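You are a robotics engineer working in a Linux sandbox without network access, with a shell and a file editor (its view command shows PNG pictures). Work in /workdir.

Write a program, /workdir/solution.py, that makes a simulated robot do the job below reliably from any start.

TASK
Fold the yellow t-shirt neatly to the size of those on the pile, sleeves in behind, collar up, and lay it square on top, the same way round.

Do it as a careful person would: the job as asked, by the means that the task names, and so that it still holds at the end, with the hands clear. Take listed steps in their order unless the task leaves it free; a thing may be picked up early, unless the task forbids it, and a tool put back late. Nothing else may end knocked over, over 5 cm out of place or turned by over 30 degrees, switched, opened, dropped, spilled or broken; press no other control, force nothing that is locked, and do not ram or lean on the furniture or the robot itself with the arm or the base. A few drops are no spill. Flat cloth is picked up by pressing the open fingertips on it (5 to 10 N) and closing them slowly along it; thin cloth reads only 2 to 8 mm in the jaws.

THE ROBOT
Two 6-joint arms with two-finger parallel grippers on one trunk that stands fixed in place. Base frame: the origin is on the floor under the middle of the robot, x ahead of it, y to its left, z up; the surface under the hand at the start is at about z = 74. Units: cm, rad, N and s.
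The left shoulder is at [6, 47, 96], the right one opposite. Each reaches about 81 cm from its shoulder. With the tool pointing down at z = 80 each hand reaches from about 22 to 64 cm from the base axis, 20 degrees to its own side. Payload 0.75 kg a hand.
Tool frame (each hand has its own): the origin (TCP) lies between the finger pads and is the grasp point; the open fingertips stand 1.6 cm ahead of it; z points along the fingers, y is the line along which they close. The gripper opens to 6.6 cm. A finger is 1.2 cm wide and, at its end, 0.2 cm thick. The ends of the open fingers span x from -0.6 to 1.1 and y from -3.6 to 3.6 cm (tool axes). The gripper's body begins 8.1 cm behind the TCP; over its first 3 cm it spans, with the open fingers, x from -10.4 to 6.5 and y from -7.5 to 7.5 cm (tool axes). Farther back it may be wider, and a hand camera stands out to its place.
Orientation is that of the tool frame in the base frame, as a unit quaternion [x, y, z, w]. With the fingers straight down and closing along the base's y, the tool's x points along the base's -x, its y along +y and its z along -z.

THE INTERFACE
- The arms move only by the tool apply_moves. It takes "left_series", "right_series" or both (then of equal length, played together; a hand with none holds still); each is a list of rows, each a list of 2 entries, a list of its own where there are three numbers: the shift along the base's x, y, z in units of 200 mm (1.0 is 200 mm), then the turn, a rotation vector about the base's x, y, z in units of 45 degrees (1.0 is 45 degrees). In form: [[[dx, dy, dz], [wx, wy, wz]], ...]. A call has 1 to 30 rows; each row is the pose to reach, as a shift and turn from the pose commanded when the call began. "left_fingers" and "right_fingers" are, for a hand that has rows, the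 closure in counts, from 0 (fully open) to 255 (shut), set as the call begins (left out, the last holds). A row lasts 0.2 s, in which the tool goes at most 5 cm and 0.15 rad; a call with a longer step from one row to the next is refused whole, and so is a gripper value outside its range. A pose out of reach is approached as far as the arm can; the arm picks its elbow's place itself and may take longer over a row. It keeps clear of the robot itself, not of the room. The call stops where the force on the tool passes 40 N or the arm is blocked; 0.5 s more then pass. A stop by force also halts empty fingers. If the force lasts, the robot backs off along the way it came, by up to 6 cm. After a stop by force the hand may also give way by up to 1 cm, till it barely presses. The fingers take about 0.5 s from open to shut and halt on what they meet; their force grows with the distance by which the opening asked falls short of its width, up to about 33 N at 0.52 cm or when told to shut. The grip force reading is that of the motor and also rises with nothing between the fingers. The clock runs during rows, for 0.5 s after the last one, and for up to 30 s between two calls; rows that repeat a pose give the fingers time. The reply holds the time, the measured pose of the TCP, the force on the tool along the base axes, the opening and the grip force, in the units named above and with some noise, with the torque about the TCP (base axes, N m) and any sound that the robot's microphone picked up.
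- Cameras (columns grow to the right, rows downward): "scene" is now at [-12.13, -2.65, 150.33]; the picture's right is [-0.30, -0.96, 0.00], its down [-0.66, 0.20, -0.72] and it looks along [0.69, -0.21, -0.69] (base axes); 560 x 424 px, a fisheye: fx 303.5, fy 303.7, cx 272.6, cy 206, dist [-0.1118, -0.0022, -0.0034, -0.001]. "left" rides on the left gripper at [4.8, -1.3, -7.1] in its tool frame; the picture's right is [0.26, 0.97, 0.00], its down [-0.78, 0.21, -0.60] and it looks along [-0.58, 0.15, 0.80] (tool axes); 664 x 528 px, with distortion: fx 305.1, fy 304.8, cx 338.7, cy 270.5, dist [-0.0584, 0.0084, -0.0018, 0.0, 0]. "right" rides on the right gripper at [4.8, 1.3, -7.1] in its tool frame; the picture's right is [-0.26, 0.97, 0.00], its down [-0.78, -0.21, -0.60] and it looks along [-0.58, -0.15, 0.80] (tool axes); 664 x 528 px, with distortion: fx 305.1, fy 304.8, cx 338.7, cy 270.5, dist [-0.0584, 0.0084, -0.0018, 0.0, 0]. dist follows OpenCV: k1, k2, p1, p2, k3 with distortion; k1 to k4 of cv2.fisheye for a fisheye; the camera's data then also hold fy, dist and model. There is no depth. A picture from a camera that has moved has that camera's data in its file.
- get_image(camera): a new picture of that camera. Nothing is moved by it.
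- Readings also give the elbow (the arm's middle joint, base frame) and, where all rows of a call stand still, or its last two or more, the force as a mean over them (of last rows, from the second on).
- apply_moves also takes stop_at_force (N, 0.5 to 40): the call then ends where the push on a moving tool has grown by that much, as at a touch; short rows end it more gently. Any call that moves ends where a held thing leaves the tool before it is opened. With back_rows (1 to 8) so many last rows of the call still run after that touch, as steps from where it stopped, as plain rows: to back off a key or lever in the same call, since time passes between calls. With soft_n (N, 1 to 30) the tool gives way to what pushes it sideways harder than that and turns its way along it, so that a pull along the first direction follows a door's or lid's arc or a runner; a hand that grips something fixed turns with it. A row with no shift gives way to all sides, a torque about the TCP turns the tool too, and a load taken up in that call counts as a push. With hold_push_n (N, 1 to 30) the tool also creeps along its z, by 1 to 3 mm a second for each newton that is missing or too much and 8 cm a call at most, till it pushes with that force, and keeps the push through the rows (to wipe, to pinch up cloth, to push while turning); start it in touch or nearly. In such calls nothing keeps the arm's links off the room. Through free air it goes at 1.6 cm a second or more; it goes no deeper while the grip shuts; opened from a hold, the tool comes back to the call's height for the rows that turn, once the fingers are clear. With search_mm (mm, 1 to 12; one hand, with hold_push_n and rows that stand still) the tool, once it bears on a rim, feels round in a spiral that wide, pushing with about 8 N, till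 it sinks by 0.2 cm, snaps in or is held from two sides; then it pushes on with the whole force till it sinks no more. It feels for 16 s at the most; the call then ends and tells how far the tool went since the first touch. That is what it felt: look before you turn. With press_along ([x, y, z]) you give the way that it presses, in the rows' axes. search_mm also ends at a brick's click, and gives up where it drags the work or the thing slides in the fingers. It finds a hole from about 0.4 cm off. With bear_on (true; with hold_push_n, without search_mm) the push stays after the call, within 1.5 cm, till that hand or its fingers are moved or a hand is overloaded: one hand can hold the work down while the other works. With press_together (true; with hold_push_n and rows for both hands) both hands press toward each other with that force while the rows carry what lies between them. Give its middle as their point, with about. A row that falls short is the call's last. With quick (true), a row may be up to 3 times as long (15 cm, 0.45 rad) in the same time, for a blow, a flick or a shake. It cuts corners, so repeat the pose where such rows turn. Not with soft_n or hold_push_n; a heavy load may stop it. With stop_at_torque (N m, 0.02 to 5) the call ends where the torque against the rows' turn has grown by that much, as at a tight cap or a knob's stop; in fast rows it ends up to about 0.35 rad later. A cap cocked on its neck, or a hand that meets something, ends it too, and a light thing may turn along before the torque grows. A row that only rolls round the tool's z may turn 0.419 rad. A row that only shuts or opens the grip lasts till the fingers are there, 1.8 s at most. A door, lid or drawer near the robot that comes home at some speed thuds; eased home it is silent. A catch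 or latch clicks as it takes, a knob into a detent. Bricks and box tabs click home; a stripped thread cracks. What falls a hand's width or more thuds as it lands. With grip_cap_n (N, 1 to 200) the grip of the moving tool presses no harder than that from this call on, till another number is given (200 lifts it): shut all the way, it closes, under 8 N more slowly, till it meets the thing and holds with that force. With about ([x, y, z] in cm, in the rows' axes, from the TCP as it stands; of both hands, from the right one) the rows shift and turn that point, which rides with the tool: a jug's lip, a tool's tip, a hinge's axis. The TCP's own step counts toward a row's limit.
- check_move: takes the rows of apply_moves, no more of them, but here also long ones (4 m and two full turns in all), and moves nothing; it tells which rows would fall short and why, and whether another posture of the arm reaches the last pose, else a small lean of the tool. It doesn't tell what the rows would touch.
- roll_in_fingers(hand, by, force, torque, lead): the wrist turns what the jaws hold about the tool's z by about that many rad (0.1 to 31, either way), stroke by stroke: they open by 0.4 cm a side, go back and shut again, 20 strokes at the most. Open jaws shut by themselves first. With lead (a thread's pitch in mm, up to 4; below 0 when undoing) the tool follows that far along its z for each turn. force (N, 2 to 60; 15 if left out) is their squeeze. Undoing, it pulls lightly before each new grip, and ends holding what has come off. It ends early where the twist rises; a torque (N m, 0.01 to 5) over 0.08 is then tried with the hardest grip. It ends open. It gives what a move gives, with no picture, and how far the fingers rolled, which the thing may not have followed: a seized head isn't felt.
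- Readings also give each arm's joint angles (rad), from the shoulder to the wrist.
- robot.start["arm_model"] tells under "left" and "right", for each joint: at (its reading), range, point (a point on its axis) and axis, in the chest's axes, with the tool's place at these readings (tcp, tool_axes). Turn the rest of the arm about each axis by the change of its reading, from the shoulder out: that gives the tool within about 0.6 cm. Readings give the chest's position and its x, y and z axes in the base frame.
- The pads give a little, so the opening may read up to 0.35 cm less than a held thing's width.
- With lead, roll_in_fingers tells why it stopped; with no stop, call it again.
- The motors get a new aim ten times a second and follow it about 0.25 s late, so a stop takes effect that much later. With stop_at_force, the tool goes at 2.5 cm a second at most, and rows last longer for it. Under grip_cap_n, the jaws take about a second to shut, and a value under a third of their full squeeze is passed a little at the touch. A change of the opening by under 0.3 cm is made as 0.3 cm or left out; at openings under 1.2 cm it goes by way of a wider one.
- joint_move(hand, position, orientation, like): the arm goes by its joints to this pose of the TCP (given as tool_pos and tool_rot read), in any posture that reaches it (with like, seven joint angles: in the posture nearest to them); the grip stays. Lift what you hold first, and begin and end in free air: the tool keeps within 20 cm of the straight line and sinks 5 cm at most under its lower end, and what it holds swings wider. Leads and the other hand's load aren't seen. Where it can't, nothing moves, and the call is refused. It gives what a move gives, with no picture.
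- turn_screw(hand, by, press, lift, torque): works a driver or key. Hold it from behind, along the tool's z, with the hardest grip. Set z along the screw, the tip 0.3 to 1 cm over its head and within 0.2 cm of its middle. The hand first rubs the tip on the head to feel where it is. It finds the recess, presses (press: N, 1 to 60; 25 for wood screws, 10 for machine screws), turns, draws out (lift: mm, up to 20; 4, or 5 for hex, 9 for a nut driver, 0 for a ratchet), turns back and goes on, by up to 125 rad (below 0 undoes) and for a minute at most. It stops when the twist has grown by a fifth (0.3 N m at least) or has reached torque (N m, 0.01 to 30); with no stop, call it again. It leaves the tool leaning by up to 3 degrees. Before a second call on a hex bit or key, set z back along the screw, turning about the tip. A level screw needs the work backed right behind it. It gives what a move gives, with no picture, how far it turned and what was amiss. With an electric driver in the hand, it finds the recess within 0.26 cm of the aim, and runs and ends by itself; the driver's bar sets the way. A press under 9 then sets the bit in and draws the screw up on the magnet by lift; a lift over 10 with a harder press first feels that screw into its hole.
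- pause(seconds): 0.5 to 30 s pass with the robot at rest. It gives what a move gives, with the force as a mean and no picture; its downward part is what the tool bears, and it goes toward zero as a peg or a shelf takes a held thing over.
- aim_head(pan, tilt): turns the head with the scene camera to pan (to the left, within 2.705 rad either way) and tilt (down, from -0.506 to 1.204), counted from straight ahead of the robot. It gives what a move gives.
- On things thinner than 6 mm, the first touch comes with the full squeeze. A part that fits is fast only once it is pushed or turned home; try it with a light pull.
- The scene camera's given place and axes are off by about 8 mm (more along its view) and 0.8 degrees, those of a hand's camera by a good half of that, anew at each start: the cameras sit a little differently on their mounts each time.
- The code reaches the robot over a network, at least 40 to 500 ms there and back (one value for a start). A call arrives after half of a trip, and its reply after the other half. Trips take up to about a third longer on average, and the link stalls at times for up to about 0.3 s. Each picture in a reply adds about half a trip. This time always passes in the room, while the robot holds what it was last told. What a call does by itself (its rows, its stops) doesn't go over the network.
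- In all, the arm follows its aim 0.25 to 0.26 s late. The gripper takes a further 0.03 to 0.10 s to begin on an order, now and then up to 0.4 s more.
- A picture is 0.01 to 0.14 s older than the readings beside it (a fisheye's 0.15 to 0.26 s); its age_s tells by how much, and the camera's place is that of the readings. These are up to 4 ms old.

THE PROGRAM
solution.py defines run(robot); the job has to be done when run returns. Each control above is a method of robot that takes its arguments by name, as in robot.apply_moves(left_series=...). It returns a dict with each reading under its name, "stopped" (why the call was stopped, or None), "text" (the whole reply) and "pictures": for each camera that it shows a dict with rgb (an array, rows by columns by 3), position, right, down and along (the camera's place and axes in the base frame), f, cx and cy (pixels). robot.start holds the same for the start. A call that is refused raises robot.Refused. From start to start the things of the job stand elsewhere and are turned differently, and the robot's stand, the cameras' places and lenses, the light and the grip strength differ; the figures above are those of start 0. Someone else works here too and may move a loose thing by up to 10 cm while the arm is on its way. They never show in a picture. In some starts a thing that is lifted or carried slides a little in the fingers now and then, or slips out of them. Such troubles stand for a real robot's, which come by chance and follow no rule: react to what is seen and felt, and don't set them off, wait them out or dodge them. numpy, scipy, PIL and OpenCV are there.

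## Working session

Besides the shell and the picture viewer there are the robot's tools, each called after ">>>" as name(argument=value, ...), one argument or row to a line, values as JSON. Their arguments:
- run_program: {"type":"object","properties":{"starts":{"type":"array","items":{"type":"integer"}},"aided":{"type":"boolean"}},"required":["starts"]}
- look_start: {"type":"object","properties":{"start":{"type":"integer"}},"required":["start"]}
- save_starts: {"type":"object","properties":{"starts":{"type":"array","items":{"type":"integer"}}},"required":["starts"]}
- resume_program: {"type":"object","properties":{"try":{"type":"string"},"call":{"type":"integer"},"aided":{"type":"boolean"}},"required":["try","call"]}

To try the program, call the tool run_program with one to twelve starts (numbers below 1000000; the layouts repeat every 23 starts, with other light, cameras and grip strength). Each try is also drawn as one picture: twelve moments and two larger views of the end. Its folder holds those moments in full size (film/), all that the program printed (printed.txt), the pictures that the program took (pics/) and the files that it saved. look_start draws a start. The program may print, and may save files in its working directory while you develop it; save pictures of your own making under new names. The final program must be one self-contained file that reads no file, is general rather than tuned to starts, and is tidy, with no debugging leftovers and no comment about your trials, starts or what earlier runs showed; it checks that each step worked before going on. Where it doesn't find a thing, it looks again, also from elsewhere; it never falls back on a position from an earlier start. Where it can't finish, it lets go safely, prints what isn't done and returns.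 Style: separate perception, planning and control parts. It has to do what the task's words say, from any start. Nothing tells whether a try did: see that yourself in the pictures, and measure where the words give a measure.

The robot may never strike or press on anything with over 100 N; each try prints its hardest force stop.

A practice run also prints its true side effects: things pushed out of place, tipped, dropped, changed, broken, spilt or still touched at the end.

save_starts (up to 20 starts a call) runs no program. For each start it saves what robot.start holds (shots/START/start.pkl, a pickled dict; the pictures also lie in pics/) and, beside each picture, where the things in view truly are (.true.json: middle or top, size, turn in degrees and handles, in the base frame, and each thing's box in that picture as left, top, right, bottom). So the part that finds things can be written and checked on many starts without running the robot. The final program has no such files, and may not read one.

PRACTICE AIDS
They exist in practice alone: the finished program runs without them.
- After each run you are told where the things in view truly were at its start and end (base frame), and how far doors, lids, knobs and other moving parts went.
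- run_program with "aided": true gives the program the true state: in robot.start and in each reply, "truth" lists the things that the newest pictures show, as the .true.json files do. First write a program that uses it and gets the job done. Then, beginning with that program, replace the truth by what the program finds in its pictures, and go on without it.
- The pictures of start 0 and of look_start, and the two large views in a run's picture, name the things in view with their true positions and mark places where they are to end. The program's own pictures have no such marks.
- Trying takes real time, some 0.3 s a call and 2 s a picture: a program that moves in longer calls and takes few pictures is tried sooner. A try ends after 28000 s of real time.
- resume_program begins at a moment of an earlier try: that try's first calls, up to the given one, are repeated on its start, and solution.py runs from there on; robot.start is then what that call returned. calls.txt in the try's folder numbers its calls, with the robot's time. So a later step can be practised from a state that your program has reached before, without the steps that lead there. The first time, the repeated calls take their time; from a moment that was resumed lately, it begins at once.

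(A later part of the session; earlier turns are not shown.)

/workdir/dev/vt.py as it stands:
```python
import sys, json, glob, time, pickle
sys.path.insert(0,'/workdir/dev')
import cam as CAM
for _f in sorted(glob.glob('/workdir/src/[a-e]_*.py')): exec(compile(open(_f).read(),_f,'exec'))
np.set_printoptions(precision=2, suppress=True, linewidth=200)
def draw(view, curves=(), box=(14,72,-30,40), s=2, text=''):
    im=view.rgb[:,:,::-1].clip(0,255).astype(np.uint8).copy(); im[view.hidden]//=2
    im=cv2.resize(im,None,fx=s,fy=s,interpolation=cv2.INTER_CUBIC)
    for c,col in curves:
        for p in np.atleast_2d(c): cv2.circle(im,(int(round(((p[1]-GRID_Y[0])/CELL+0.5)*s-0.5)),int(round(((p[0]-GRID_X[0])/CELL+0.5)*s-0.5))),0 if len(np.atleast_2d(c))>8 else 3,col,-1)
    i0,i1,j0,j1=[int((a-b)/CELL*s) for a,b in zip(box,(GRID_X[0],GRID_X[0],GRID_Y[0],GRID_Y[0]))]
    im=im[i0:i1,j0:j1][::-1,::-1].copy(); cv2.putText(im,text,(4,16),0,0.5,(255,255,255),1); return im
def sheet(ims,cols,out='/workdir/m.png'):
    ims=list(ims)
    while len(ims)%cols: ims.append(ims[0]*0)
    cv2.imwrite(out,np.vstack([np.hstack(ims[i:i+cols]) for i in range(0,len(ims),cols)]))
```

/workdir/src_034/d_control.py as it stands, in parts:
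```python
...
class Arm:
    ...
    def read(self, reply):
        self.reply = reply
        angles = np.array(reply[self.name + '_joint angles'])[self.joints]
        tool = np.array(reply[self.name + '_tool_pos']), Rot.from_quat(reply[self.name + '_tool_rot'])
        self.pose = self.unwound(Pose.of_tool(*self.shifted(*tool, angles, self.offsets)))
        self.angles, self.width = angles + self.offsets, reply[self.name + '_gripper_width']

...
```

```bash
cd /workdir; cat dev/an8.py dev/cu.py dev/sv.py dev/dry.py dev/w10.py; cat dev/x3.py; python3 dev/an8.py 028; ls shots; nproc
```

```text
from sv import *
num=lambda s:np.array(list(map(float,s.split())))
for r in sys.argv[1:]:
  for d in dirs(r):
    L=stage_pics(d); lk=looks(d)
    if 4 not in lk: continue
    c=lk[3][0][0]; ls=[l for cc,k,l in L if cc==c]
    sh=[l for l in ls if '] shirt' in l][0]; co=[l for l in ls if '] collar' in l][0]
    ne=num(re.search(r'neck err \[(.*?)\]',co)[1]); hem=num(re.search(r'hem \[(.*?)\]',sh)[1]); top=float(re.search(r'top ([\d.]+)',sh)[1])
    pk=[l for cc,k,l in L if k=='packet'][0]; g=lambda k:num(re.search(k+r' \[(.*?)\]',pk)[1])
    C=g('corners').reshape(4,2); far=C[C[:,0]>0]; near=C[C[:,0]<0]; far=far[np.argsort(-far[:,1])]; near=near[np.argsort(-near[:,1])]
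    pe=num(re.search(r'true \[(.*?)\]',[l for l in ls if '] pile' in l][0])[1])
    print(d.split('start')[1].rjust(4),'strip neck',ne,'hem',hem,'top',top,'| pile err',pe,'| neck',g('neck'),'far',far[:,1],'mid %.1f w %.1f'%(far[:,1].mean(),-np.diff(far[:,1])[0]),'near u',near[:,0],'mid %.1f w %.1f'%(near[:,1].mean(),-np.diff(near[:,1])[0]),'hem',g('hem'))
"""cu.py run : rectified hand-camera close-ups with the true top slab's outline"""
from vt import *
import os
def pinhole(pic,place,axes,P):
    x,y,z=np.moveaxis((P-place)@axes.T,-1,0); x,y=x/z,y/z
    k1,k2,p1,p2,k3=pic['dist']; r2=x*x+y*y; g=1+k1*r2+k2*r2**2+k3*r2**3
    xd=x*g+2*p1*x*y+p2*(r2+2*x*x); yd=y*g+p1*(r2+2*y*y)+2*p2*x*y
    return np.stack([pic['f']*xd+pic['cx'],pic['fy']*yd+pic['cy']],-1)
def closeup(d,z=79.6,S=10,R=16):
    c=pickle.load(open(d+'/close.pkl','rb')); pic=c['pic']
    p0,r0=np.array(c['read'][0]),Rot.from_quat(c['read'][1]); p1,r1=np.array(c['true'][0]),Rot.from_quat(c['true'][1])
    dr=r1*r0.inv(); place=p1+dr.apply(np.array(pic['position'])-p0); axes=dr.apply([pic[k] for k in('right','down','along')])
    s,slabs=c['things']
    top=Frame(slabs[0]['centre'][:2],slabs[0]['yaw']+90) if slabs else Frame(c['pile'][:2],c['pile'][2])
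    u,v=np.meshgrid(np.arange(R,-R,-1/S),np.arange(R,-R,-1/S),indexing='ij')
    P=np.dstack([top.at(u,v),np.full(u.shape,z)])
    px=pinhole(pic,place,axes,P).astype(np.float32)
    im=cv2.remap(pic['rgb'][:,:,::-1].copy(),px[...,0],px[...,1],cv2.INTER_LINEAR)
    im=np.clip(im*(200/np.percentile(im.max(-1),98)),0,255).astype(np.uint8)
    f=lambda q:(int((R-q[1])*S),int((R-q[0])*S))
    cv2.rectangle(im,f((9.95,9)),f((-9.95,-9)),(255,255,255),1)
    cv2.rectangle(im,f((11.45,10.5)),f((-11.45,-10.5)),(0,0,255),1)
    if s:
        for q in top.local(np.array(s['corners'])[:,:2]): cv2.circle(im,f(q),3,(255,0,0),-1)
        for q in top.local(np.array(s['own_corners'])[:,:2]): cv2.circle(im,f(q),3,(0,255,0),-1)
        cv2.circle(im,f(top.local(s['neck'][:2])),3,(255,0,255),-1)
    cv2.putText(im,d.split('start')[1],(4,16),0,0.6,(255,255,255),1)
    return im
if __name__=='__main__':
    ds=sorted(glob.glob(f'/workdir/runs/{sys.argv[1]}_start*'),key=lambda d:int(d.split('start')[1]))
    sheet([closeup(d) for d in ds if os.path.exists(d+'/close.pkl')],4)
"""sv.py run cols stage... : views (in the shirt's frame) at the first look that plans a stage: 1 first side, 2 second side, 3 half fold, 4 packet"""
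from st import *
def looks(d):
    """stage -> list of (call, frame)"""
    L=stage_pics(d); out={}; laid=0; flipped=None
    for c,kind,l in L:
        if kind=='laid': laid+=1
        if kind=='collar' and flipped is None: flipped=laid
        m=re.search(r'\((-?[\d.]+),(-?[\d.]+),(-?\d+)\)',l)
        if flipped is not None and m and kind in('collar','shirt','pile'):
            st=laid-flipped+1; f=Frame((float(m[1]),float(m[2])),float(m[3]))
            if (st,kind) in((1,'collar'),(2,'shirt'),(3,'collar')): out.setdefault(st,[]).append((c,f))
            if kind=='pile': pile=f
        if kind=='outline': out[4]=[(c,pile)]
    return out
def framed(view,f,box,S=7,text='',lines=()):
    u,v=np.meshgrid(np.arange(box[1],box[0],-1/S),np.arange(box[3],box[2],-1/S),indexing='ij')
    im=view.camera.colours(view.camera.pixel(np.dstack([f.at(u,v),np.full(u.shape,view.z)])))[:,:,::-1]
    im=np.clip(im*(215/np.percentile(im.max(-1),98)),0,255).astype(np.uint8).copy()
    for q in lines: cv2.circle(im,(int((box[3]-q[1])*S),int((box[1]-q[0])*S)),0,(255,255,255),-1)
    cv2.putText(im,text,(4,16),0,0.5,(255,255,255),1); return im
FB={1:(-43,4,-26,26),2:(-43,4,-26,14),3:(-43,4,-14,14),4:(-15,15,-15,15)}
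if __name__=='__main__':
    run,cols=sys.argv[1],int(sys.argv[2]); k=int(sys.argv[3]); S=float(sys.argv[4]) if len(sys.argv)>4 else 7; ims=[]
    for r in run.split(','):
      for d in dirs(r):
        lk=looks(d).get(k)
        if not lk: continue
        c,f=lk[0]; view=view_of(d,pic_at(d,c),TABLE+{1:.4,2:.6,3:1,4:5}[k])
        lines=[(u,s*9) for u in np.arange(-40,3) for s in(1,-1)] if k<4 else [(u,s*9) for u in np.arange(-10,11) for s in(1,-1)]+[(s*9.95,v) for v in np.arange(-9,10) for s in(1,-1)]
        ims.append(framed(view,f,FB[k],S,d.split('start')[1],lines))
        if k==3:
            us=(-3,-6,-10,-15,-20,-25,-30,-35)
            print(d.split('start')[1].rjust(4),*[np.array([view.edge(f.at(u+np.array([-.3,0,.3])),s*f.v) for u in us]).round(1) for s in(1,-1)],'len',round(view.edge(f.at(-20,np.linspace(-3,3,5)),-f.u)+20,1))
    sheet(ims,cols)
"""dry run of all motions on an ideal robot; reports stretch, roll, joint limits, hand distances, time"""
import os; exec(open("vt.py").read())
C=pickle.load(open('calib.pkl','rb'))
class Fake:
    def __init__(s,st):
        s.start=st; s.r={k:v for k,v in st.items() if k!='pictures'}; s.r['stopped']=None; s.arms={h:Arm(h,st) for h in HANDS}; s.t=0; s.worst={}
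        s.lim={h:np.array(st['arm_model'][h]['range'])[s.arms[h].joints] for h in HANDS}
    def apply_moves(s,**k):
        n=0
        for h in HANDS:
            rows=k.get(h+'_series')
            if h+'_fingers' in k: s.r[h+'_gripper_width']=0.6 if k[h+'_fingers']==255 else 5
            if not rows: continue
            assert len(rows)<=30; n=len(rows)
            p0=np.array(s.r[h+'_tool_pos']); r0=Rot.from_quat(s.r[h+'_tool_rot']); a=s.arms[h]; pp,pr=p0,r0
            for d,w in rows:
                p=p0+20*np.array(d); r=Rot.from_rotvec(np.array(w)*np.pi/4)*r0
                assert np.linalg.norm(p-pp)<=5 and (r*pr.inv()).magnitude()<=.15; pp,pr=p,r
                pose=Pose.of_tool(p,r); a.angles=a.inverse(pose,a.angles)
                m=np.degrees(np.minimum(a.angles-s.lim[h][:,0],s.lim[h][:,1]-a.angles))
                for key,val in ((h[0]+'joint',(round(m.min()),int(m.argmin()))),(h[0]+'mount',(round(mount_clearance(pose),1),)),(h[0]+'reach',(round(60-a.stretch(pose),1),)),(h[0]+'lean',(-round(np.hypot(*pose.lean)),)),(h[0]+'q5',(round(abs(np.degrees(a.angles[4]))),))):
                    s.worst[key]=min(s.worst.get(key,(99,)),val)
            s.r[h+'_tool_pos']=p; s.r[h+'_tool_rot']=r.as_quat(); q=np.zeros(7); q[a.joints]=a.angles; s.r[h+'_joint angles']=q
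        s.t+=0.2*n+0.7; return s.r
    def rep(s,tag):
        print(f'  {tag} t={s.t:.0f} cpu={time.process_time()-s.c:.1f}',' '.join(f'{k}:{",".join(map(str,v))}' for k,v in s.worst.items())); s.worst={}; s.c=time.process_time()
Arm.FRICTION_LAG=np.zeros(6)
exec(open(sys.argv[1]).read().split('#---')[0]); globals().update(variant(int(sys.argv[2])))
for s in map(int,sys.argv[3:]):
    f=Fake(pickle.load(open(f'/workdir/shots/{s}/start.pkl','rb'))); H=Hands(f); f.c=time.process_time(); print(s)
    T=C[s][1]; tp=max(T[1:],key=lambda t:t['centre'][2]); home=Frame(tp['centre'][:2],tp['yaw']+90)
    c=np.array(T[0]['own_corners'])[:,:2]; sh=Frame((c[0]+c[1])/2,bearing(c[1]-c[0])-90).moved(LENGTH)
    for p in tour_for_calibration(): H.follow([(p,4.5)],opening=0)
    f.rep('calib')
    def fold(tag,yaws,F):
        H.travel(parked(dict(zip(HANDS,yaws))),5); H.hover(F.grips,5); print('    grips',[(x.p[:2].round(1),round(x.yaw),x.lean.round()) for x in F.grips.values()]); H.carry(H.pick_up(F)); H.release(F.outward); f.rep(tag); return F
    hem=lambda: {h:sh.at(-LENGTH,SIDE[h]*13) for h in HANDS}
    if hem()['left'][0]<24: fold('draw',(-90,90),DrawOut(H.arms,sh,hem())); sh=sh.moved(24.6-hem()['left'][0])
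    e=fold('flip',(-90,90),TurnOver(H.arms,sh,hem(),home)).last.moved(-35.5,0,180)
    fold('A',(-45,135),FirstSide(H.arms,e,e.moved(-38.3,14.3)))
    P=Frame(*eval(os.environ.get('P','(38,-18),-5')))
    s2=Frame((61.3,18.4),14)
    fold('B',(15,165),SecondSide(H.arms,s2,s2.moved(-38.3,-15)))
    fold('half',(11,11),OntoPile(H.arms,Frame((62.5,17),12),14.5,P))
USE_TRUTH = True
def variant(v):
    OntoPile.PITCH, OntoPile.FIRST = ((0, 11.5), (25, 9.5))[v % 2]
    OntoPile.BITE, OntoPile.opening = ((1.6, 4.6), (1.2, 4.0))[v // 2 % 2]
    Hands.PUSH_HEIGHT = (0.5, 0, 0.5)[v % 3]
    return dict(V=v, PUSH_LEAN=(0, -4, 7)[v % 3], CREASE_AT_COLLAR=(8.3, 8.0)[v // 6], CREASE_AT_HEM=(6.6, 7.2)[v // 6])
#---
WATCH = {'on': False, 'cams': ('scene',)}
def watch(hands, tag):
    if not WATCH['on']: return
    for c in WATCH['cams'][::-1]: hands.robot.get_image(camera=c)
    s, _ = true_things(); l, r = hands.arms['left'].pose.p, hands.arms['right'].pose.p
    if not s: return log('watch', tag, 'no truth')
    f = Frame((l + r)[:2] / 2, bearing(l - r) - 90); z = (l + r)[2] / 2
    loc = lambda p: np.r_[f.local(p[:2]), p[2] - z]
    log('watch', tag, fs(f), 'dz %.1f span %.1f' % (l[2] - r[2], np.linalg.norm(l - r)), 'w', *[a.width for a in hands.arms.values()], 'neck', loc(s['neck']), 'hem', *[loc(p) for p in s['own_corners'][:2]], 'sleeve', *[loc(p) for p in s['own_corners'][2:]])
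wrapf(Hands, 'hover', lambda r, self, *a: watch(self, 'hover'))
wrapf(Hands, 'pinch', lambda r, self, *a: watch(self, 'pinched'))
wrapf(Hands, 'pick_up', lambda r, self, *a: watch(self, 'lifted'))
plain_carry = Hands.carry
def carry(self, way):
    if not WATCH['on']: return plain_carry(self, way)
    for k, part in enumerate((way[:1], way[1:3], way[3:4], way[4:])):
        plain_carry(self, part); watch(self, ('hanging', 'over', 'touch', 'down')[k])
Hands.carry = carry
plain_lay = Job.lay_on_pile
def lay_on_pile(self, heading):
    WATCH['on'] = True; plain_lay(self, heading); WATCH['on'] = False
Job.lay_on_pile = lay_on_pile
def shot(job, name):
    job.see_pile
    job.look(-60, job.pile.heading); s, slabs = true_things(); top = Frame(slabs[0]['centre'][:2], slabs[0]['yaw'] + 90)
    log(name, 'neck', top.local(s['neck'][:2]), s['neck'][2], 'corners', top.local(np.array(s['corners'])[:, :2]).ravel(), 'own', top.local(np.array(s['own_corners'])[:, :2]).ravel(), 'top', s['top_z'], 'slab', fs(top), slabs[1]['centre'])
    close_up(job); import os; os.rename('close.pkl', f'close_{name}.pkl')
    return s, top
def nudge(job, kind, s, top, by):
    hands = job.hands; arm = job.arms['right']; side = np.sign(by)
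    n = top.local(s['neck'][:2]); xy = top.at(6.3, np.clip(n[1] + side * 7.3, -6.8, 6.8)); z = TABLE + 5
    g = {'right': grip_pose(arm, xy, top.heading + (90 if kind == 'u' else 0), 0, z)}
    hands.travel(g, OPENING, [({'right': g['right'].moved(z=5)}, 4.5), ({'right': g['right'].moved(z=1)}, 2)])
    g = hands.pinch(g, FORCE); p = g['right']
    hands.follow([({'right': q}, 1.2) for q in (p.moved(z=1.5), p.moved(0.3 * by * top.v, LIFT), p.moved(by * top.v, 1.2))]); log(state(hands))
    hands.stay(g, 2, opening=2.5)
    hands.follow([({'right': arm.goal.moved(side * top.v, 5)}, 2)])
def run(robot):
    job = resumed(robot); log(TAG); job.pile = Frame(PILE[:2], PILE[2])
    try:
        s, top = shot(job, 'start')
        for k, (kind, aim) in enumerate(PLAN):
            nudge(job, kind, s, top, 1.1 * (aim - top.local(s['neck'][:2])[1]))
            s, top = shot(job, f'{k}{kind}')
    except Exception: log(traceback.format_exc()[-600:])
   1 strip neck [0.6 0.7] hem [-37.9   2.  -36.7  -1.7] top 76.7 | pile err [ 0.2  0.  -1. ] | neck [10.2  1.5] far [10.6 -7.5] mid 1.5 w 18.1 near u [ -9.2 -10.1] mid 0.1 w 14.4 hem [ 7.4  4.4  4.3 -6.6]
   5 strip neck [-0.1 -1. ] hem [-38.4   0.8 -37.7  -0.3] top 76.9 | pile err [ 0.  -0.2 -0.4] | neck [9.9 1. ] far [10.6 -8.3] mid 1.1 w 18.9 near u [-8.8 -8.6] mid 0.1 w 17.2 hem [ 7.1  2.8  6.3 -7.1]
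   7 strip neck [0.1 0.2] hem [-37.2  -0.1 -37.    1.1] top 76.4 | pile err [-0.  -0.3 -1.1] | neck [10.2  0.8] far [ 9.8 -8.6] mid 0.6 w 18.4 near u [-9.  -9.8] mid 0.7 w 12.2 hem [ 7.5  2.6  5.1 -1.3]
   8 strip neck [0.3 0.4] hem [-37.2   3.3 -36.5  -2.5] top 77.1 | pile err [-0.1  0.4 -1.2] | neck [10.5  1.9] far [10.9 -7.9] mid 1.5 w 18.8 near u [-6.9 -8.2] mid 0.3 w 14.6 hem [ 8.1 -0.1  5.5 -6.2]
   9 strip neck [ 0.3 -0.5] hem [-39.1   4.7 -38.3  -3.1] top 76.9 | pile err [ 0.4 -0.4  0.8] | neck [10.3  2. ] far [10.2 -9.1] mid 0.5 w 19.3 near u [-9.4 -9.6] mid 0.5 w 14.5 hem [ 7.3  4.5  4.7 -6.4]
  11 strip neck [ 0.1 -0.4] hem [-37.9   0.8 -38.1  -0.9] top 76.5 | pile err [ 0.  -0.1 -1.5] | neck [10.2 -1.1] far [  8.7 -10.4] mid -0.9 w 19.1 near u [-8.4 -9.3] mid 0.1 w 15.3 hem [ 7.1  5.9  6.1 -3.5]
  14 strip neck [0.7 0.4] hem [-35.6   2.1 -37.6  -2.2] top 76.6 | pile err [ 0.2 -0.4 -0.4] | neck [10.4 -0.2] far [  8.2 -10.2] mid -1.0 w 18.4 near u [-9.  -9.8] mid 0.4 w 12.9 hem [ 4.6  1.4  3.8 -4.6]
  21 strip neck [ 0.2 -0.8] hem [-38.1   4.8 -37.4  -6.5] top 77.3 | pile err [-0.1 -0.3 -0.9] | neck [10.3  0.3] far [ 10.  -10.1] mid -0.0 w 20.1 near u [-10.   -8.7] mid 0.8 w 15.5 hem [ 4.2  7.6  6.3 -4.5]
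  22 strip neck [-0.2  0.5] hem [-35.7   2.  -36.3  -1.8] top 76.9 | pile err [ 0.4  0.  -0.3] | neck [9.9 2.3] far [11.9 -8.2] mid 1.9 w 20.1 near u [-10.   -9.8] mid -0.2 w 14.5 hem [ 6.2  1.5  5.2 -4.2]
  44 strip neck [ 0.3 -0.4] hem [-37.7   1.7 -36.9  -4.7] top 77.0 | pile err [ 0.3 -0.3 -0.6] | neck [9.6 0.3] far [10.5 -8.9] mid 0.8 w 19.4 near u [-9.2 -8.9] mid 0.1 w 15.8 hem [ 5.5  3.   5.3 -3.2]
  67 strip neck [-0.4 -0.4] hem [-37.2   3.9 -35.4 -12.5] top 78.0 | pile err [-0.2 -0.2  0.3] | neck [4.2 0.6] far [  5.4 -11.4] mid -3.0 w 16.8 near u [-9.  -8.9] mid 0.3 w 15.7 hem [10.2  4.6  8.3 -9.7]
  90 strip neck [ 0.5 -1.2] hem [-37.5   2.1 -36.7  -2.4] top 77.4 | pile err [ 0.2 -0.3  0. ] | neck [10.3 -0.3] far [10.2 -9. ] mid 0.6 w 19.2 near u [ -9.7 -10.7] mid 1.1 w 15.7 hem [ 1.   9.5  0.2 -1.2]
0
1
10
107
11
113
12
121
13
130
136
14
144
15
153
16
167
17
176
18
19
190
199
2
20
21
213
22
222
23
236
24
245
259
268
29
3
38
4
44
5
52
6
61
67
7
75
8
84
9
90
98
2
```

```bash
cd /workdir; cat runs/032_start0/log.txt | cut -c1-260; ls runs/032_start0; cat runs/032_start0/printed.txt | head -30
```

```text
[0 c0] variant 0 {'V': 0, 'HEM_BITE': 3.3, 'CREASE_AT_COLLAR': 7.5, 'CREASE_AT_HEM': 6.4}
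[14 c9] calibrated 8 [-0.6 -0.4  0.9  0.4 -0.6 -0. ] [ 1.2 -0.   0.6 -2.9 -1.9  0. ] [-2.3  0.  -0.2  5.7  0.7 -0. ]
[18 c11] calibration error [-0.1  0.3 -0.   0.4 -0.1  0.4 -0.2  0.5] raw [-1.4 -1.1 -1.4 -1.2 -1.5 -1.1 -1.6 -1.2]
[21 c13] shirt (69.2,-10.7,-0) share 1.00 neck err [ 0.1 -0.3] top 74.8 hem [-39.1 -15.5 -39.1  14.7]
[21 c13] corner [-39.4  14.9]
[21 c13] corner [-39.3 -15. ]
[21 c13] pile (44.7,-44.1,-0) true [ 0.6 -0.8  0.2] true [ 1.2 -1.4 -2.8]
[31 c17] pinch l [31.1  2.3 73.9] e[0. 0. 0.] y-90 l0 w0.22 | r [ 31.2 -23.6  74.1] e[0. 0. 0.] y90 l0 w0.22
[32 c18] picked TurnOver True 0.22 0.22
[52 c25] laid l [63.8  7.9 75.7] e[-0.   0.1 -0.2] y-135 l31 w0.16 | r [ 45.  -10.9  75.9] e[-0.2 -0.1 -0.1] y45 l0 w0.19
[60 c29] shirt (28.6,24.0,135) share 0.98 neck err [-0.3  0.3] top 75.9 hem [-38.4  14.3 -38.4 -14.2]
[60 c29] collar (28.7,24.3,134) neck err [-0.5  0.5]
[60 c29] corner [-38.6  14.7]
[70 c33] pinch l [26.5 15.9 74.1] e[0. 0. 0.] y-43 l8 w0.18 | r [49.1 -5.1 74. ] e[0. 0. 0.] y137 l8 w0.3
[73 c35] spread ['left']
[79 c38] pinch l [27.3 14.8 74.1] e[0. 0. 0.] y-43 l8 w0.38 | r [49.2 -5.1 74. ] e[ 0.1  0.1 -0. ] y137 l9 w0.3
[80 c39] picked FirstSide True 0.38 0.3
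[103 c48] laid l [56.2 23.6 74.8] e[-0.3  0.1 -0.6] y-163 l1 w0.34 | r [27.2 14.5 75.1] e[ 0.1 -0.  -0.2] y16 l20 w0.29
[114 c53] shirt (62.7,19.7,14) share 0.90 neck err [-0.6  1.3] top 76.4 hem [-38.8   1.4 -37.4 -15.3]
[114 c53] corner [-38.5 -14.8]
[120 c54] STOP right hand : row 17 (row 17: the arm would meet the robot's body; short by 0.5 cm and 0.0 rad) l [59.6 11.2 74.4] e[0. 0. 0.] y13 l35 w5.3 | r [29.8  4.5 74.2] e[0. 0. 0.] y194 l6 w5.3
[124 c57] pinch l [60.3 10.9 74.4] e[0. 0. 0.] y14 l34 w0.46 | r [30.2  5.4 73.8] e[0. 0. 0.] y194 l7 w0.4
[126 c58] picked SecondSide True 0.43 0.38
[133 c61] laid l [59.7 11.6 75. ] e[-0.2  0.1 -0.2] y15 l34 w0.45 | r [29.7  5.  74.2] e[-0.3 -0.3 -0.4] y194 l6 w0.38
[141 c65] pile (44.7,-44.1,-0) true [ 0.6 -0.8  0.1] true [ 1.2 -1.4 -2.9]
[141 c65] push way 90 len 26.0 drift 0 turn 11 aside -0.8 lean 26 side [9.1 0. ]
[159 c74] shoved [ 45.4 -36.3  75.4] 97 aim [ 45.5 -36.2  74.9]
[161 c76] pile (42.9,-26.8,13) true [ 0.2 -0.6 -0.2] true [ 0.9 -0.7 -3.2]
[161 c76] push way 90 len 7.4 drift 0 turn 0 aside -0.0 lean 26 side [ 9.9 -5.9]
[175 c83] shoved [ 43.5 -29.2  75.5] 98 aim [ 43.4 -29.1  74.9]
[178 c85] pile (41.5,-19.8,16) true [ 0.1 -0.5 -0.2] true [ 0.8 -0.6 -2.2]
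[180 c87] shirt (62.8,17.9,13) share 0.91 neck err [-0.2  1.3] top 76.3 hem [-38.6   2.7 -35.8  -2.5]
[180 c87] collar (62.8,17.8,13) neck err [-0.2  1.4]
[180 c87] width 14.4
[180 c87] pile (41.5,-19.8,16) true [ 0.1 -0.5 -0.2] true [ 0.8 -0.6 -2.2]
[191 c91] pinch l [43.2 17.9 74.8] e[0. 0. 0.] y-78 l35 w0.54 | r [45.   9.5 74.5] e[0. 0. 0.] y93 l43 w0.5
[192 c92] picked OntoPile True 0.54 0.5
[207 c98] laid l [ 32.9 -17.   80.7] e[0.1 0.3 0.1] y-74 l35 w0.54 | r [ 35.5 -26.6  80.8] e[ 0.  -0.1  0.5] y106 l35 w0.48
[214 c102] outline [-10.7 -11.4] [11.  11.9]
[214 c102] packet neck [8.8 5.4] centre [-1.4  0.6] corners [  6.1  12.4 -11.3   6.5  -8.8  -7.4   9.6  -7.2] hem [ 4.3 10.6  4.8 -8. ] top 81.5 pile moved [ 0.1 -0.5 -0.2]
[238 c111] outline [-10.7 -10.8] [11.1 11.7]
[238 c111] packet neck [8.9 5.4] centre [-1.3  0.6] corners [  5.8  12.1 -11.2   6.5  -8.7  -7.5   9.7  -7.2] hem [ 4.6 10.1  4.8 -8. ] top 81.5 pile moved [ 0.  -0.4  0.8]
[238 c111] push way -90 len 23.9 drift -0 turn -14 aside 1.0 lean 26 side [8.9 0. ]
[256 c120] shoved [ 44.8 -25.5  75.6] -82 aim [ 44.5 -26.1  74.9]
[259 c122] pile (44.9,-34.8,5) true [ 0.2 -0.5  2.4] true [1.1 0.7 3.4]
[259 c122] push way -90 len 8.7 drift 0 turn -2 aside 0.4 lean 26 side [9.3 3. ]
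[273 c129] shoved [ 45.6 -33.8  76. ] -84 aim [ 45.4 -34.2  74.9]
[276 c131] pile (45.1,-43.0,-1) true [ 0.2 -0.3  0.7] true [1.2 0.7 2.7]
[278 c133] pile (45.1,-43.0,-1) true [ 0.2 -0.3  1. ] true [1.2 0.7 3. ]
[278 c133] END neck [8.9 5.2] centre [-1.4  0.4] corners [  8.4   9.8 -11.3   6.1  -9.4  -7.3   9.7  -7.4] top 81.4
[288 c137] CHECK 80.5 0 [('left', '6', '1.2'), ('right', '3', '0.5')]
[288 c138] CHECK 81.5 0 [('left', '6', '0.6'), ('right', '4', '0.9')]
[288 c139] CHECK 82.5 0 [('left', '7', '1.0'), ('right', '5', '1.2')]
[288 c140] CHECK 83.5 0 [('right', '5', '0.6')]
[288 c141] CHECK 80.5 -10 [('left', '6', '0.5'), ('right', '4', '0.6')]
[288 c142] CHECK 80.5 -20 [('left', '7', '1.0'), ('right', '5', '0.9')]
[288 c143] CHECK 81.5 -15 [('left', '7', '1.1'), ('right', '5', '1.0')]
calls.txt
close.pkl
corr.npy
corr_true.npy
film
film.png
log.txt
pics
printed.txt
solution.py
```

```bash
cd /workdir/dev; python3 cu.py 028; cat ../runs/028_start1/log.txt | grep -n "END\|variant" | cut -c1-200; python3 - <<'E'
import json,glob
f=sorted(glob.glob('/workdir/shots/0/pics/*.true.json'))
print(open(f[-1]).read()[:3000])
E
```

```text
1:[0 c0] variant 3 {'V': 3, 'TILT_ALLOWED': 12, 'CREASE_AT_COLLAR': 8.3, 'CREASE_AT_HEM': 6.6}
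52:[252 c128] END neck [10.3  0.8] centre [-0.3 -0.8] corners [  8.5  10.1  -9.2   6.9 -10.2  -7.5   9.5  -8.2] top 81.6
{"time_s": 0.0, "things": [{"name": "yellow t-shirt", "centre": [50.6, -11.0, 74.2], "corners": [[60.7, 12.0, 74.3], [30.1, 4.1, 74.3], [30.1, -26.1, 74.2], [60.7, -34.0, 74.3]], "top_z": 74.8, "own_corners": [[30.1, -26.1, 74.2], [30.1, 4.1, 74.3], [60.7, 12.0, 74.3], [60.7, -34.0, 74.3]], "lies_open": 1.0, "neck": [68.6, -11.0, 74.2], "box": [172, 203, 311, 311]}, {"name": "folded yellow t-shirt", "centre": [45.3, -44.9, 77.0], "size": [18.0, 19.9, 2.0], "yaw": -90.0, "tilt": 0, "foot_top_z": [76.0, 78.1], "box": [315, 207, 379, 255]}, {"name": "folded yellow t-shirt", "centre": [45.9, -45.5, 75.0], "size": [18.0, 19.9, 2.0], "yaw": -93.0, "tilt": 0, "foot_top_z": [73.7, 76.2], "box": [318, 226, 378, 256]}]}
```

View /workdir/m.png

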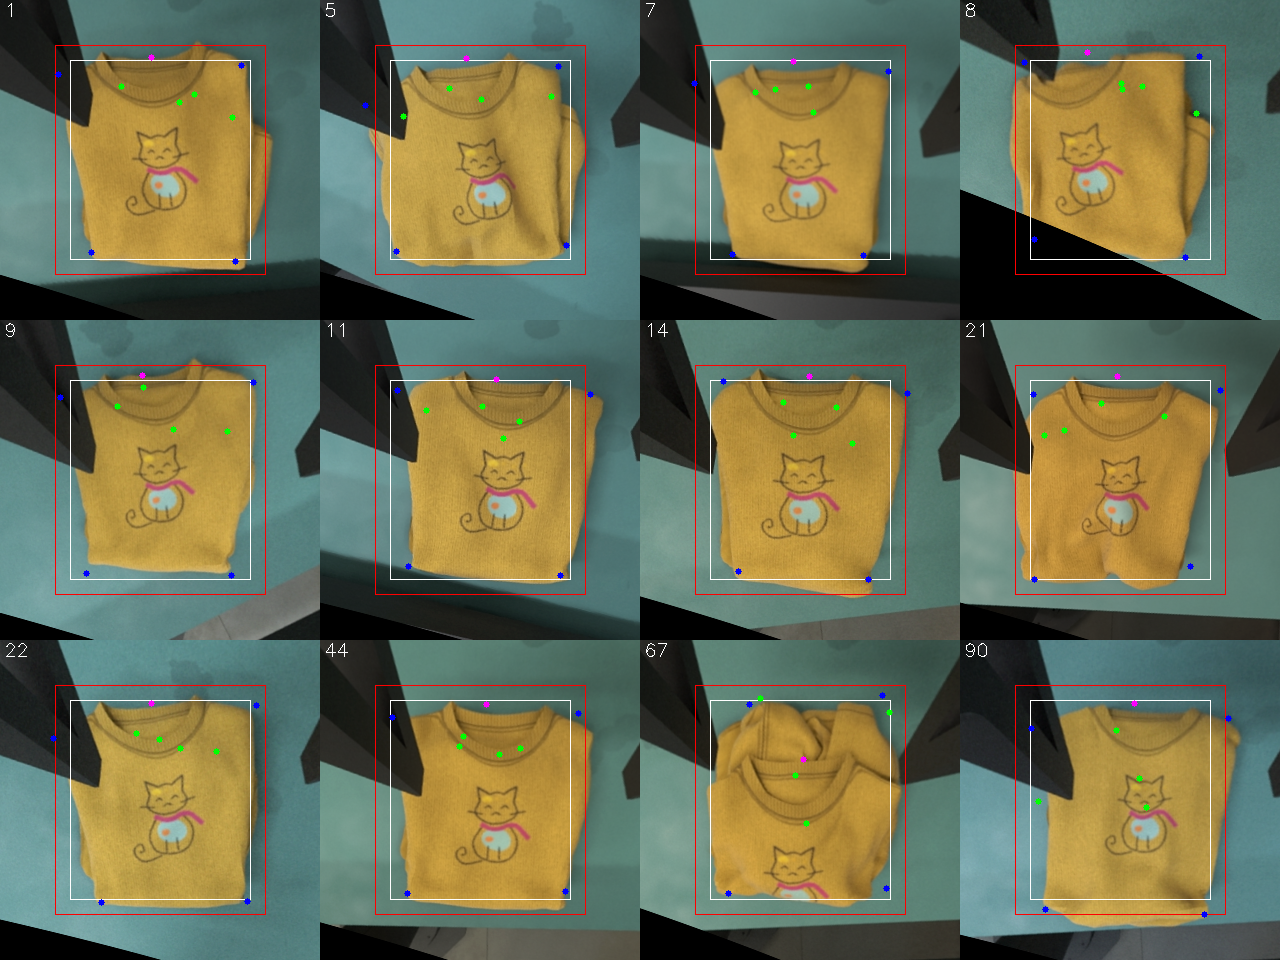

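```bash
cd /workdir/dev; cat t6.py; cat vt.py; cat st.py; python3 t6.py 034 2>&1 | tail -16
```

```text
from sv import *
num=lambda s:np.array(list(map(float,s.split())))
for r in sys.argv[1:]:
  for d in dirs(r):
    lk=looks(d)
    if 2 not in lk or 3 not in lk: continue
    c,f=lk[2][-1]; l=[l for cc,k,l in stage_pics(d) if cc==c and k=='shirt'][0]
    neck=f.moved(-0.7).at(*num(re.search(r'neck err \[(.*?)\]',l)[1]))
    view=view_of(d,pic_at(d,c)); 
    try: col=find_collar(view,f)
    except Trouble as t: print(d[-7:],t); continue
    e=col.moved(-0.7).local(neck)
    left=[view.edge(col.at(u+np.linspace(-1,1,5)),col.v) for u in(-4.7,-12)]
    c3,f3=lk[3][0]; l=[l for cc,k,l in stage_pics(d) if cc==c3 and k=='shirt'][0]
    m=re.search(r'\((-?[\d.]+),(-?[\d.]+),(-?\d+)\)',l); g=Frame((float(m[1]),float(m[2])),float(m[3]))
    neck3=g.moved(-0.7).at(*num(re.search(r'neck err \[(.*?)\]',l)[1])); v3=view_of(d,pic_at(d,c3),TABLE+1); s,w=find_strip(v3,[g.heading])
    print(d[-11:],'outline frame err',f.moved(-0.7).local(neck).round(1),'collar err',e.round(1),'dh %.0f'%wrap(col.heading-f.heading),'left edge',np.round(left,1),'| strip neck',s.local(neck3).round(1),'w',np.round([v3.edge(s.at(-4.7+np.linspace(-1,1,5)),k*s.v) for k in(1,-1)],1),round(w,1))
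import sys, json, glob, time, pickle
sys.path.insert(0,'/workdir/dev')
import cam as CAM
for _f in sorted(glob.glob('/workdir/src/[a-e]_*.py')): exec(compile(open(_f).read(),_f,'exec'))
np.set_printoptions(precision=2, suppress=True, linewidth=200)
def draw(view, curves=(), box=(14,72,-30,40), s=2, text=''):
    im=view.rgb[:,:,::-1].clip(0,255).astype(np.uint8).copy(); im[view.hidden]//=2
    im=cv2.resize(im,None,fx=s,fy=s,interpolation=cv2.INTER_CUBIC)
    for c,col in curves:
        for p in np.atleast_2d(c): cv2.circle(im,(int(round(((p[1]-GRID_Y[0])/CELL+0.5)*s-0.5)),int(round(((p[0]-GRID_X[0])/CELL+0.5)*s-0.5))),0 if len(np.atleast_2d(c))>8 else 3,col,-1)
    i0,i1,j0,j1=[int((a-b)/CELL*s) for a,b in zip(box,(GRID_X[0],GRID_X[0],GRID_Y[0],GRID_Y[0]))]
    im=im[i0:i1,j0:j1][::-1,::-1].copy(); cv2.putText(im,text,(4,16),0,0.5,(255,255,255),1); return im
def sheet(ims,cols,out='/workdir/m.png'):
    ims=list(ims)
    while len(ims)%cols: ims.append(ims[0]*0)
    cv2.imwrite(out,np.vstack([np.hstack(ims[i:i+cols]) for i in range(0,len(ims),cols)]))
"""st.py run stage cols box scale : top views at the look that precedes a 'shirt' log line (stage index, -1 last)"""
from vt import *
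import re,os
def stage_pics(d):
    out=[]
    for l in open(d+'/log.txt'):
        m=re.match(r'\[\d+ c(\d+)\] (\w+)',l)
        if m: out.append((int(m[1]),m[2],l))
    return out
def pic_at(d,c):
    fs=sorted(glob.glob(d+'/pics/*.png'),key=lambda f:int(os.path.basename(f).split('_')[0]))[3:]
    return fs[sum('get_image' in l for l in open(d+'/calls.txt').readlines()[:c])-1]
def after_lay(d,k):
    """the first look after the k-th carry (1-based)"""
    L=stage_pics(d); idx=[i for i,x in enumerate(L) if x[1]=='laid']
    if len(idx)<k: return None
    nxt=[x for x in L[idx[k-1]:] if x[1] in('shirt','pile','outline','Traceback')]
    return pic_at(d,nxt[0][0]) if nxt else None
def view_of(d,f,z=TABLE+0.4): return TopView(Camera(CAM.load(f),np.load(d+'/corr.npy')),z)
def dirs(run): return sorted(glob.glob(f'/workdir/runs/{run}_start*'),key=lambda d:int(d.split('start')[1]))
BOX={1:(16,72,-18,46),2:(16,66,-14,30),3:(16,66,-2,30),4:(18,52,-34,0)}
if __name__=='__main__':
    ims=[]; run,cols,s=sys.argv[1],int(sys.argv[2]),float(sys.argv[3]); ks=list(map(int,sys.argv[4:]))
    for k in ks:
      for d in dirs(run):
        f=after_lay(d,k)
        if f: ims.append(draw(view_of(d,f,TABLE+(4.5 if k==4 else 0.4)),box=BOX[min(ks)],s=s,text=d.split('start')[1]))
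    sheet(ims,cols)
/034_start4 outline frame err [-0.3  0.4] collar err [-0.8 -0.1] dh 3 left edge [8.2 7.9] | strip neck [-0.6  0.3] w [8.  7.9] 15.4
/034_start7 outline frame err [-0.3  0.1] collar err [-0.6  0.2] dh 1 left edge [8.8 8.2] | strip neck [-0.5 -0.1] w [8.  8.1] 14.7
/034_start8 outline frame err [-0.8  1.6] collar err [-0.7  0.4] dh 6 left edge [7.6 7.3] | strip neck [-0.7  1.3] w [8.5 8.5] 15.8
/034_start9 outline frame err [-0.5  1. ] collar err [-1.2 -0.3] dh -1 left edge [7.3 6.3] | strip neck [-0.7  0.7] w [8.5 8.5] 15.9
034_start15 outline frame err [-1.2  1.9] collar err [-0.4  0.2] dh 3 left edge [6.8 6.3] | strip neck [-1.6  0.7] w [8.3 8.2] 14.9
034_start16 outline frame err [-0.3  0.7] collar err [-1.   0.5] dh 3 left edge [8.2 8.1] | strip neck [-0.7  0.7] w [8.1 8.2] 15.4
034_start17 outline frame err [-0.4  1.7] collar err [-0.8  0.5] dh 3 left edge [7.2 6.7] | strip neck [-0.3  1.4] w [8.5 8.5] 15.7
034_start20 outline frame err [-0.6  0.8] collar err [-0.8 -0.3] dh -2 left edge [7.  6.4] | strip neck [-1.1  0.2] w [7.6 7.6] 14.2
034_start21 outline frame err [-0.5  0.1] collar err [-0.4  0.4] dh 3 left edge [8.8 6.5] | strip neck [-0.2 -1.1] w [8.5 8.5] 14.6
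034_start22 outline frame err [-0.6  4.7] collar err [-1.   0.2] dh 10 left edge [4.1 5.1] | strip neck [-0.4  4.1] w [8.1 8.1] 15.2
```

```bash
cd /workdir/dev; python3 sv.py 028,032,034 12 3 4.5 | cut -c1-170
```

```text
   1 [nan 8.4 8.2 7.9 7.8 7.7 7.7 7.6] [nan 7.8 7.6 7.1 7.1 6.9 7.2 7.2] len 39.7
   5 [8.5 9.1 8.9 8.1 7.6 6.5 6.8 7.8] [9.1 8.6 8.4 8.  7.4 6.9 6.3 5.7] len 37.2
   7 [7.8 7.6 7.2 6.9 6.7 6.3 6.  5.6] [8.7 8.3 8.  7.6 7.6 7.2 7.1 6.9] len 37.9
   8 [nan 8.1 7.8 7.6 7.6 7.8 8.1 8. ] [nan 8.6 8.  7.8 7.7 7.6 7.3 7.6] len 40.2
   9 [6.1 5.8 5.3 5.4 5.8 6.2 5.5 2.7] [9.2 9.  8.8 8.6 8.6 8.9 9.2 5.5] len 35.3
  11 [8.7 8.3 7.9 7.6 7.4 7.3 7.1 6.5] [9.3 9.  8.7 8.6 8.5 8.7 8.8 8.3] len 37.9
  14 [8.5 8.1 7.8 7.6 7.5 7.3 7.  4.9] [7.  7.  6.8 6.5 6.7 7.  7.4 8. ] len 36.9
  21 [9.  9.2 8.5 7.4 8.2 8.7 8.9 6.9] [9.9 9.4 9.  8.4 7.9 7.4 7.3 8.4] len 36.6
  22 [8.6 8.7 8.1 7.5 7.8 7.8 7.9 7.7] [7.7 7.8 7.4 7.1 7.1 7.2 7.5 7.3] len nan
  44 [nan 9.3 9.1 8.4 8.4 8.3 8.2 8. ] [nan 8.8 8.3 7.6 7.3 7.2 6.8 6.9] len 39.9
  67 [6.  5.9 5.9 6.  5.7 4.4 2.9 nan] [10.6 10.4 10.5 10.7 12.9 15.6 13.4  nan] len 31.2
  90 [10.   9.9  9.3  9.1  8.9  8.5  7.6  1.6] [7.1 6.9 6.6 6.5 6.2 6.3 6.5 3.9] len 34.9
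   0 [7.6 7.6 7.5 7.4 7.4 7.4 7.3 7.4] [7.4 7.3 7.4 7.  7.  7.  7.1 7.3] len 38.5
   2 [7.1 6.9 6.8 6.6 6.8 6.7 6.4 5.5] [7.1 7.  6.9 6.8 7.  7.2 7.5 8.4] len 37.1
   3 [7.3 7.  6.9 6.7 6.8 6.7 6.5 5.6] [7.2 7.2 6.9 7.  7.2 7.4 7.7 9. ] len 37.9
   5 [7.5 7.2 6.9 6.7 6.6 6.3 6.2 5.9] [7.7 7.3 7.1 6.9 6.9 6.8 6.8 7. ] len 38.0
   9 [7.1 6.8 6.6 6.7 6.9 7.1 7.  7.2] [7.2 7.  6.9 7.  7.1 7.1 7.3 7.3] len 37.5
  10 [nan 7.7 7.4 7.2 7.2 7.  6.7 6.2] [nan 7.7 7.6 7.3 7.2 7.2 7.3 7. ] len 40.5
  12 [8.7 8.4 7.6 7.3 7.2 7.  6.5 6.1] [8.3 8.4 8.2 7.7 7.2 6.8 6.7 6.5] len 38.1
  13 [8.7 8.5 8.1 7.8 7.7 7.5 7.1 6.2] [8.9 8.3 7.8 7.6 7.4 7.3 7.3 7.2] len 37.6
  15 [nan 0.2 7.8 7.1 6.2 5.1 4.3 2.8] [ nan  0.9  8.5  7.   6.4  7.9 10.1 11.8] len 39.7
  17 [nan 8.7 8.6 8.  7.8 7.5 7.2 6.9] [nan 8.5 8.5 8.  7.5 7.1 6.9 6.9] len 40.7
  20 [7.9 7.8 7.6 7.4 7.1 6.9 6.7 6.2] [8.1 7.6 7.3 7.1 7.  7.  6.8 6.6] len 38.0
  21 [8.2 7.9 7.5 7.1 6.9 6.6 6.2 5.9] [8.1 8.  7.8 7.3 7.  6.7 6.6 6.8] len 37.3
   4 [8.2 8.  7.8 7.9 7.9 7.8 7.7 7.4] [7.7 8.  7.9 7.7 7.5 7.2 7.5 7.7] len 37.8
   7 [8.1 7.9 7.6 7.3 7.  6.7 6.4 5.9] [8.1 7.9 7.8 7.7 7.6 7.8 7.8 7.9] len 37.9
   8 [8.4 8.5 8.  7.9 7.9 8.  7.7 7.5] [8.6 8.5 8.3 7.9 7.8 8.1 8.6 8. ] len 37.7
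   9 [8.5 8.4 8.1 7.9 7.9 7.6 7.2 6.4] [8.5 8.4 8.3 7.9 8.  7.9 7.3 7. ] len 38.0
  15 [8.1 8.  7.7 7.4 7.4 7.1 6.8 6.4] [8.2 8.2 7.9 7.5 7.5 7.3 7.1 8. ] len 38.1
  16 [8.  8.1 7.9 7.8 7.7 7.4 7.  6.8] [8.2 8.1 8.  7.9 7.7 7.8 7.7 8.2] len 38.0
  17 [8.6 8.4 8.2 8.  7.8 7.5 7.1 6.6] [8.7 8.5 8.2 8.  7.8 7.9 7.8 7.9] len 38.1
  20 [7.7 7.5 7.3 7.1 7.  6.9 6.7 6.5] [7.6 7.6 7.2 7.2 7.2 7.2 7.1 7.1] len 38.3
  21 [8.4 8.2 7.4 6.7 7.4 8.3 8.6 8.4] [8.7 8.4 8.  7.5 7.1 6.9 6.9 6.9] len 36.4
  22 [8.1 8.1 8.  7.8 7.6 7.1 6.9 6.5] [8.1 8.  7.6 7.5 7.6 7.8 8.  8.1] len 37.8
```

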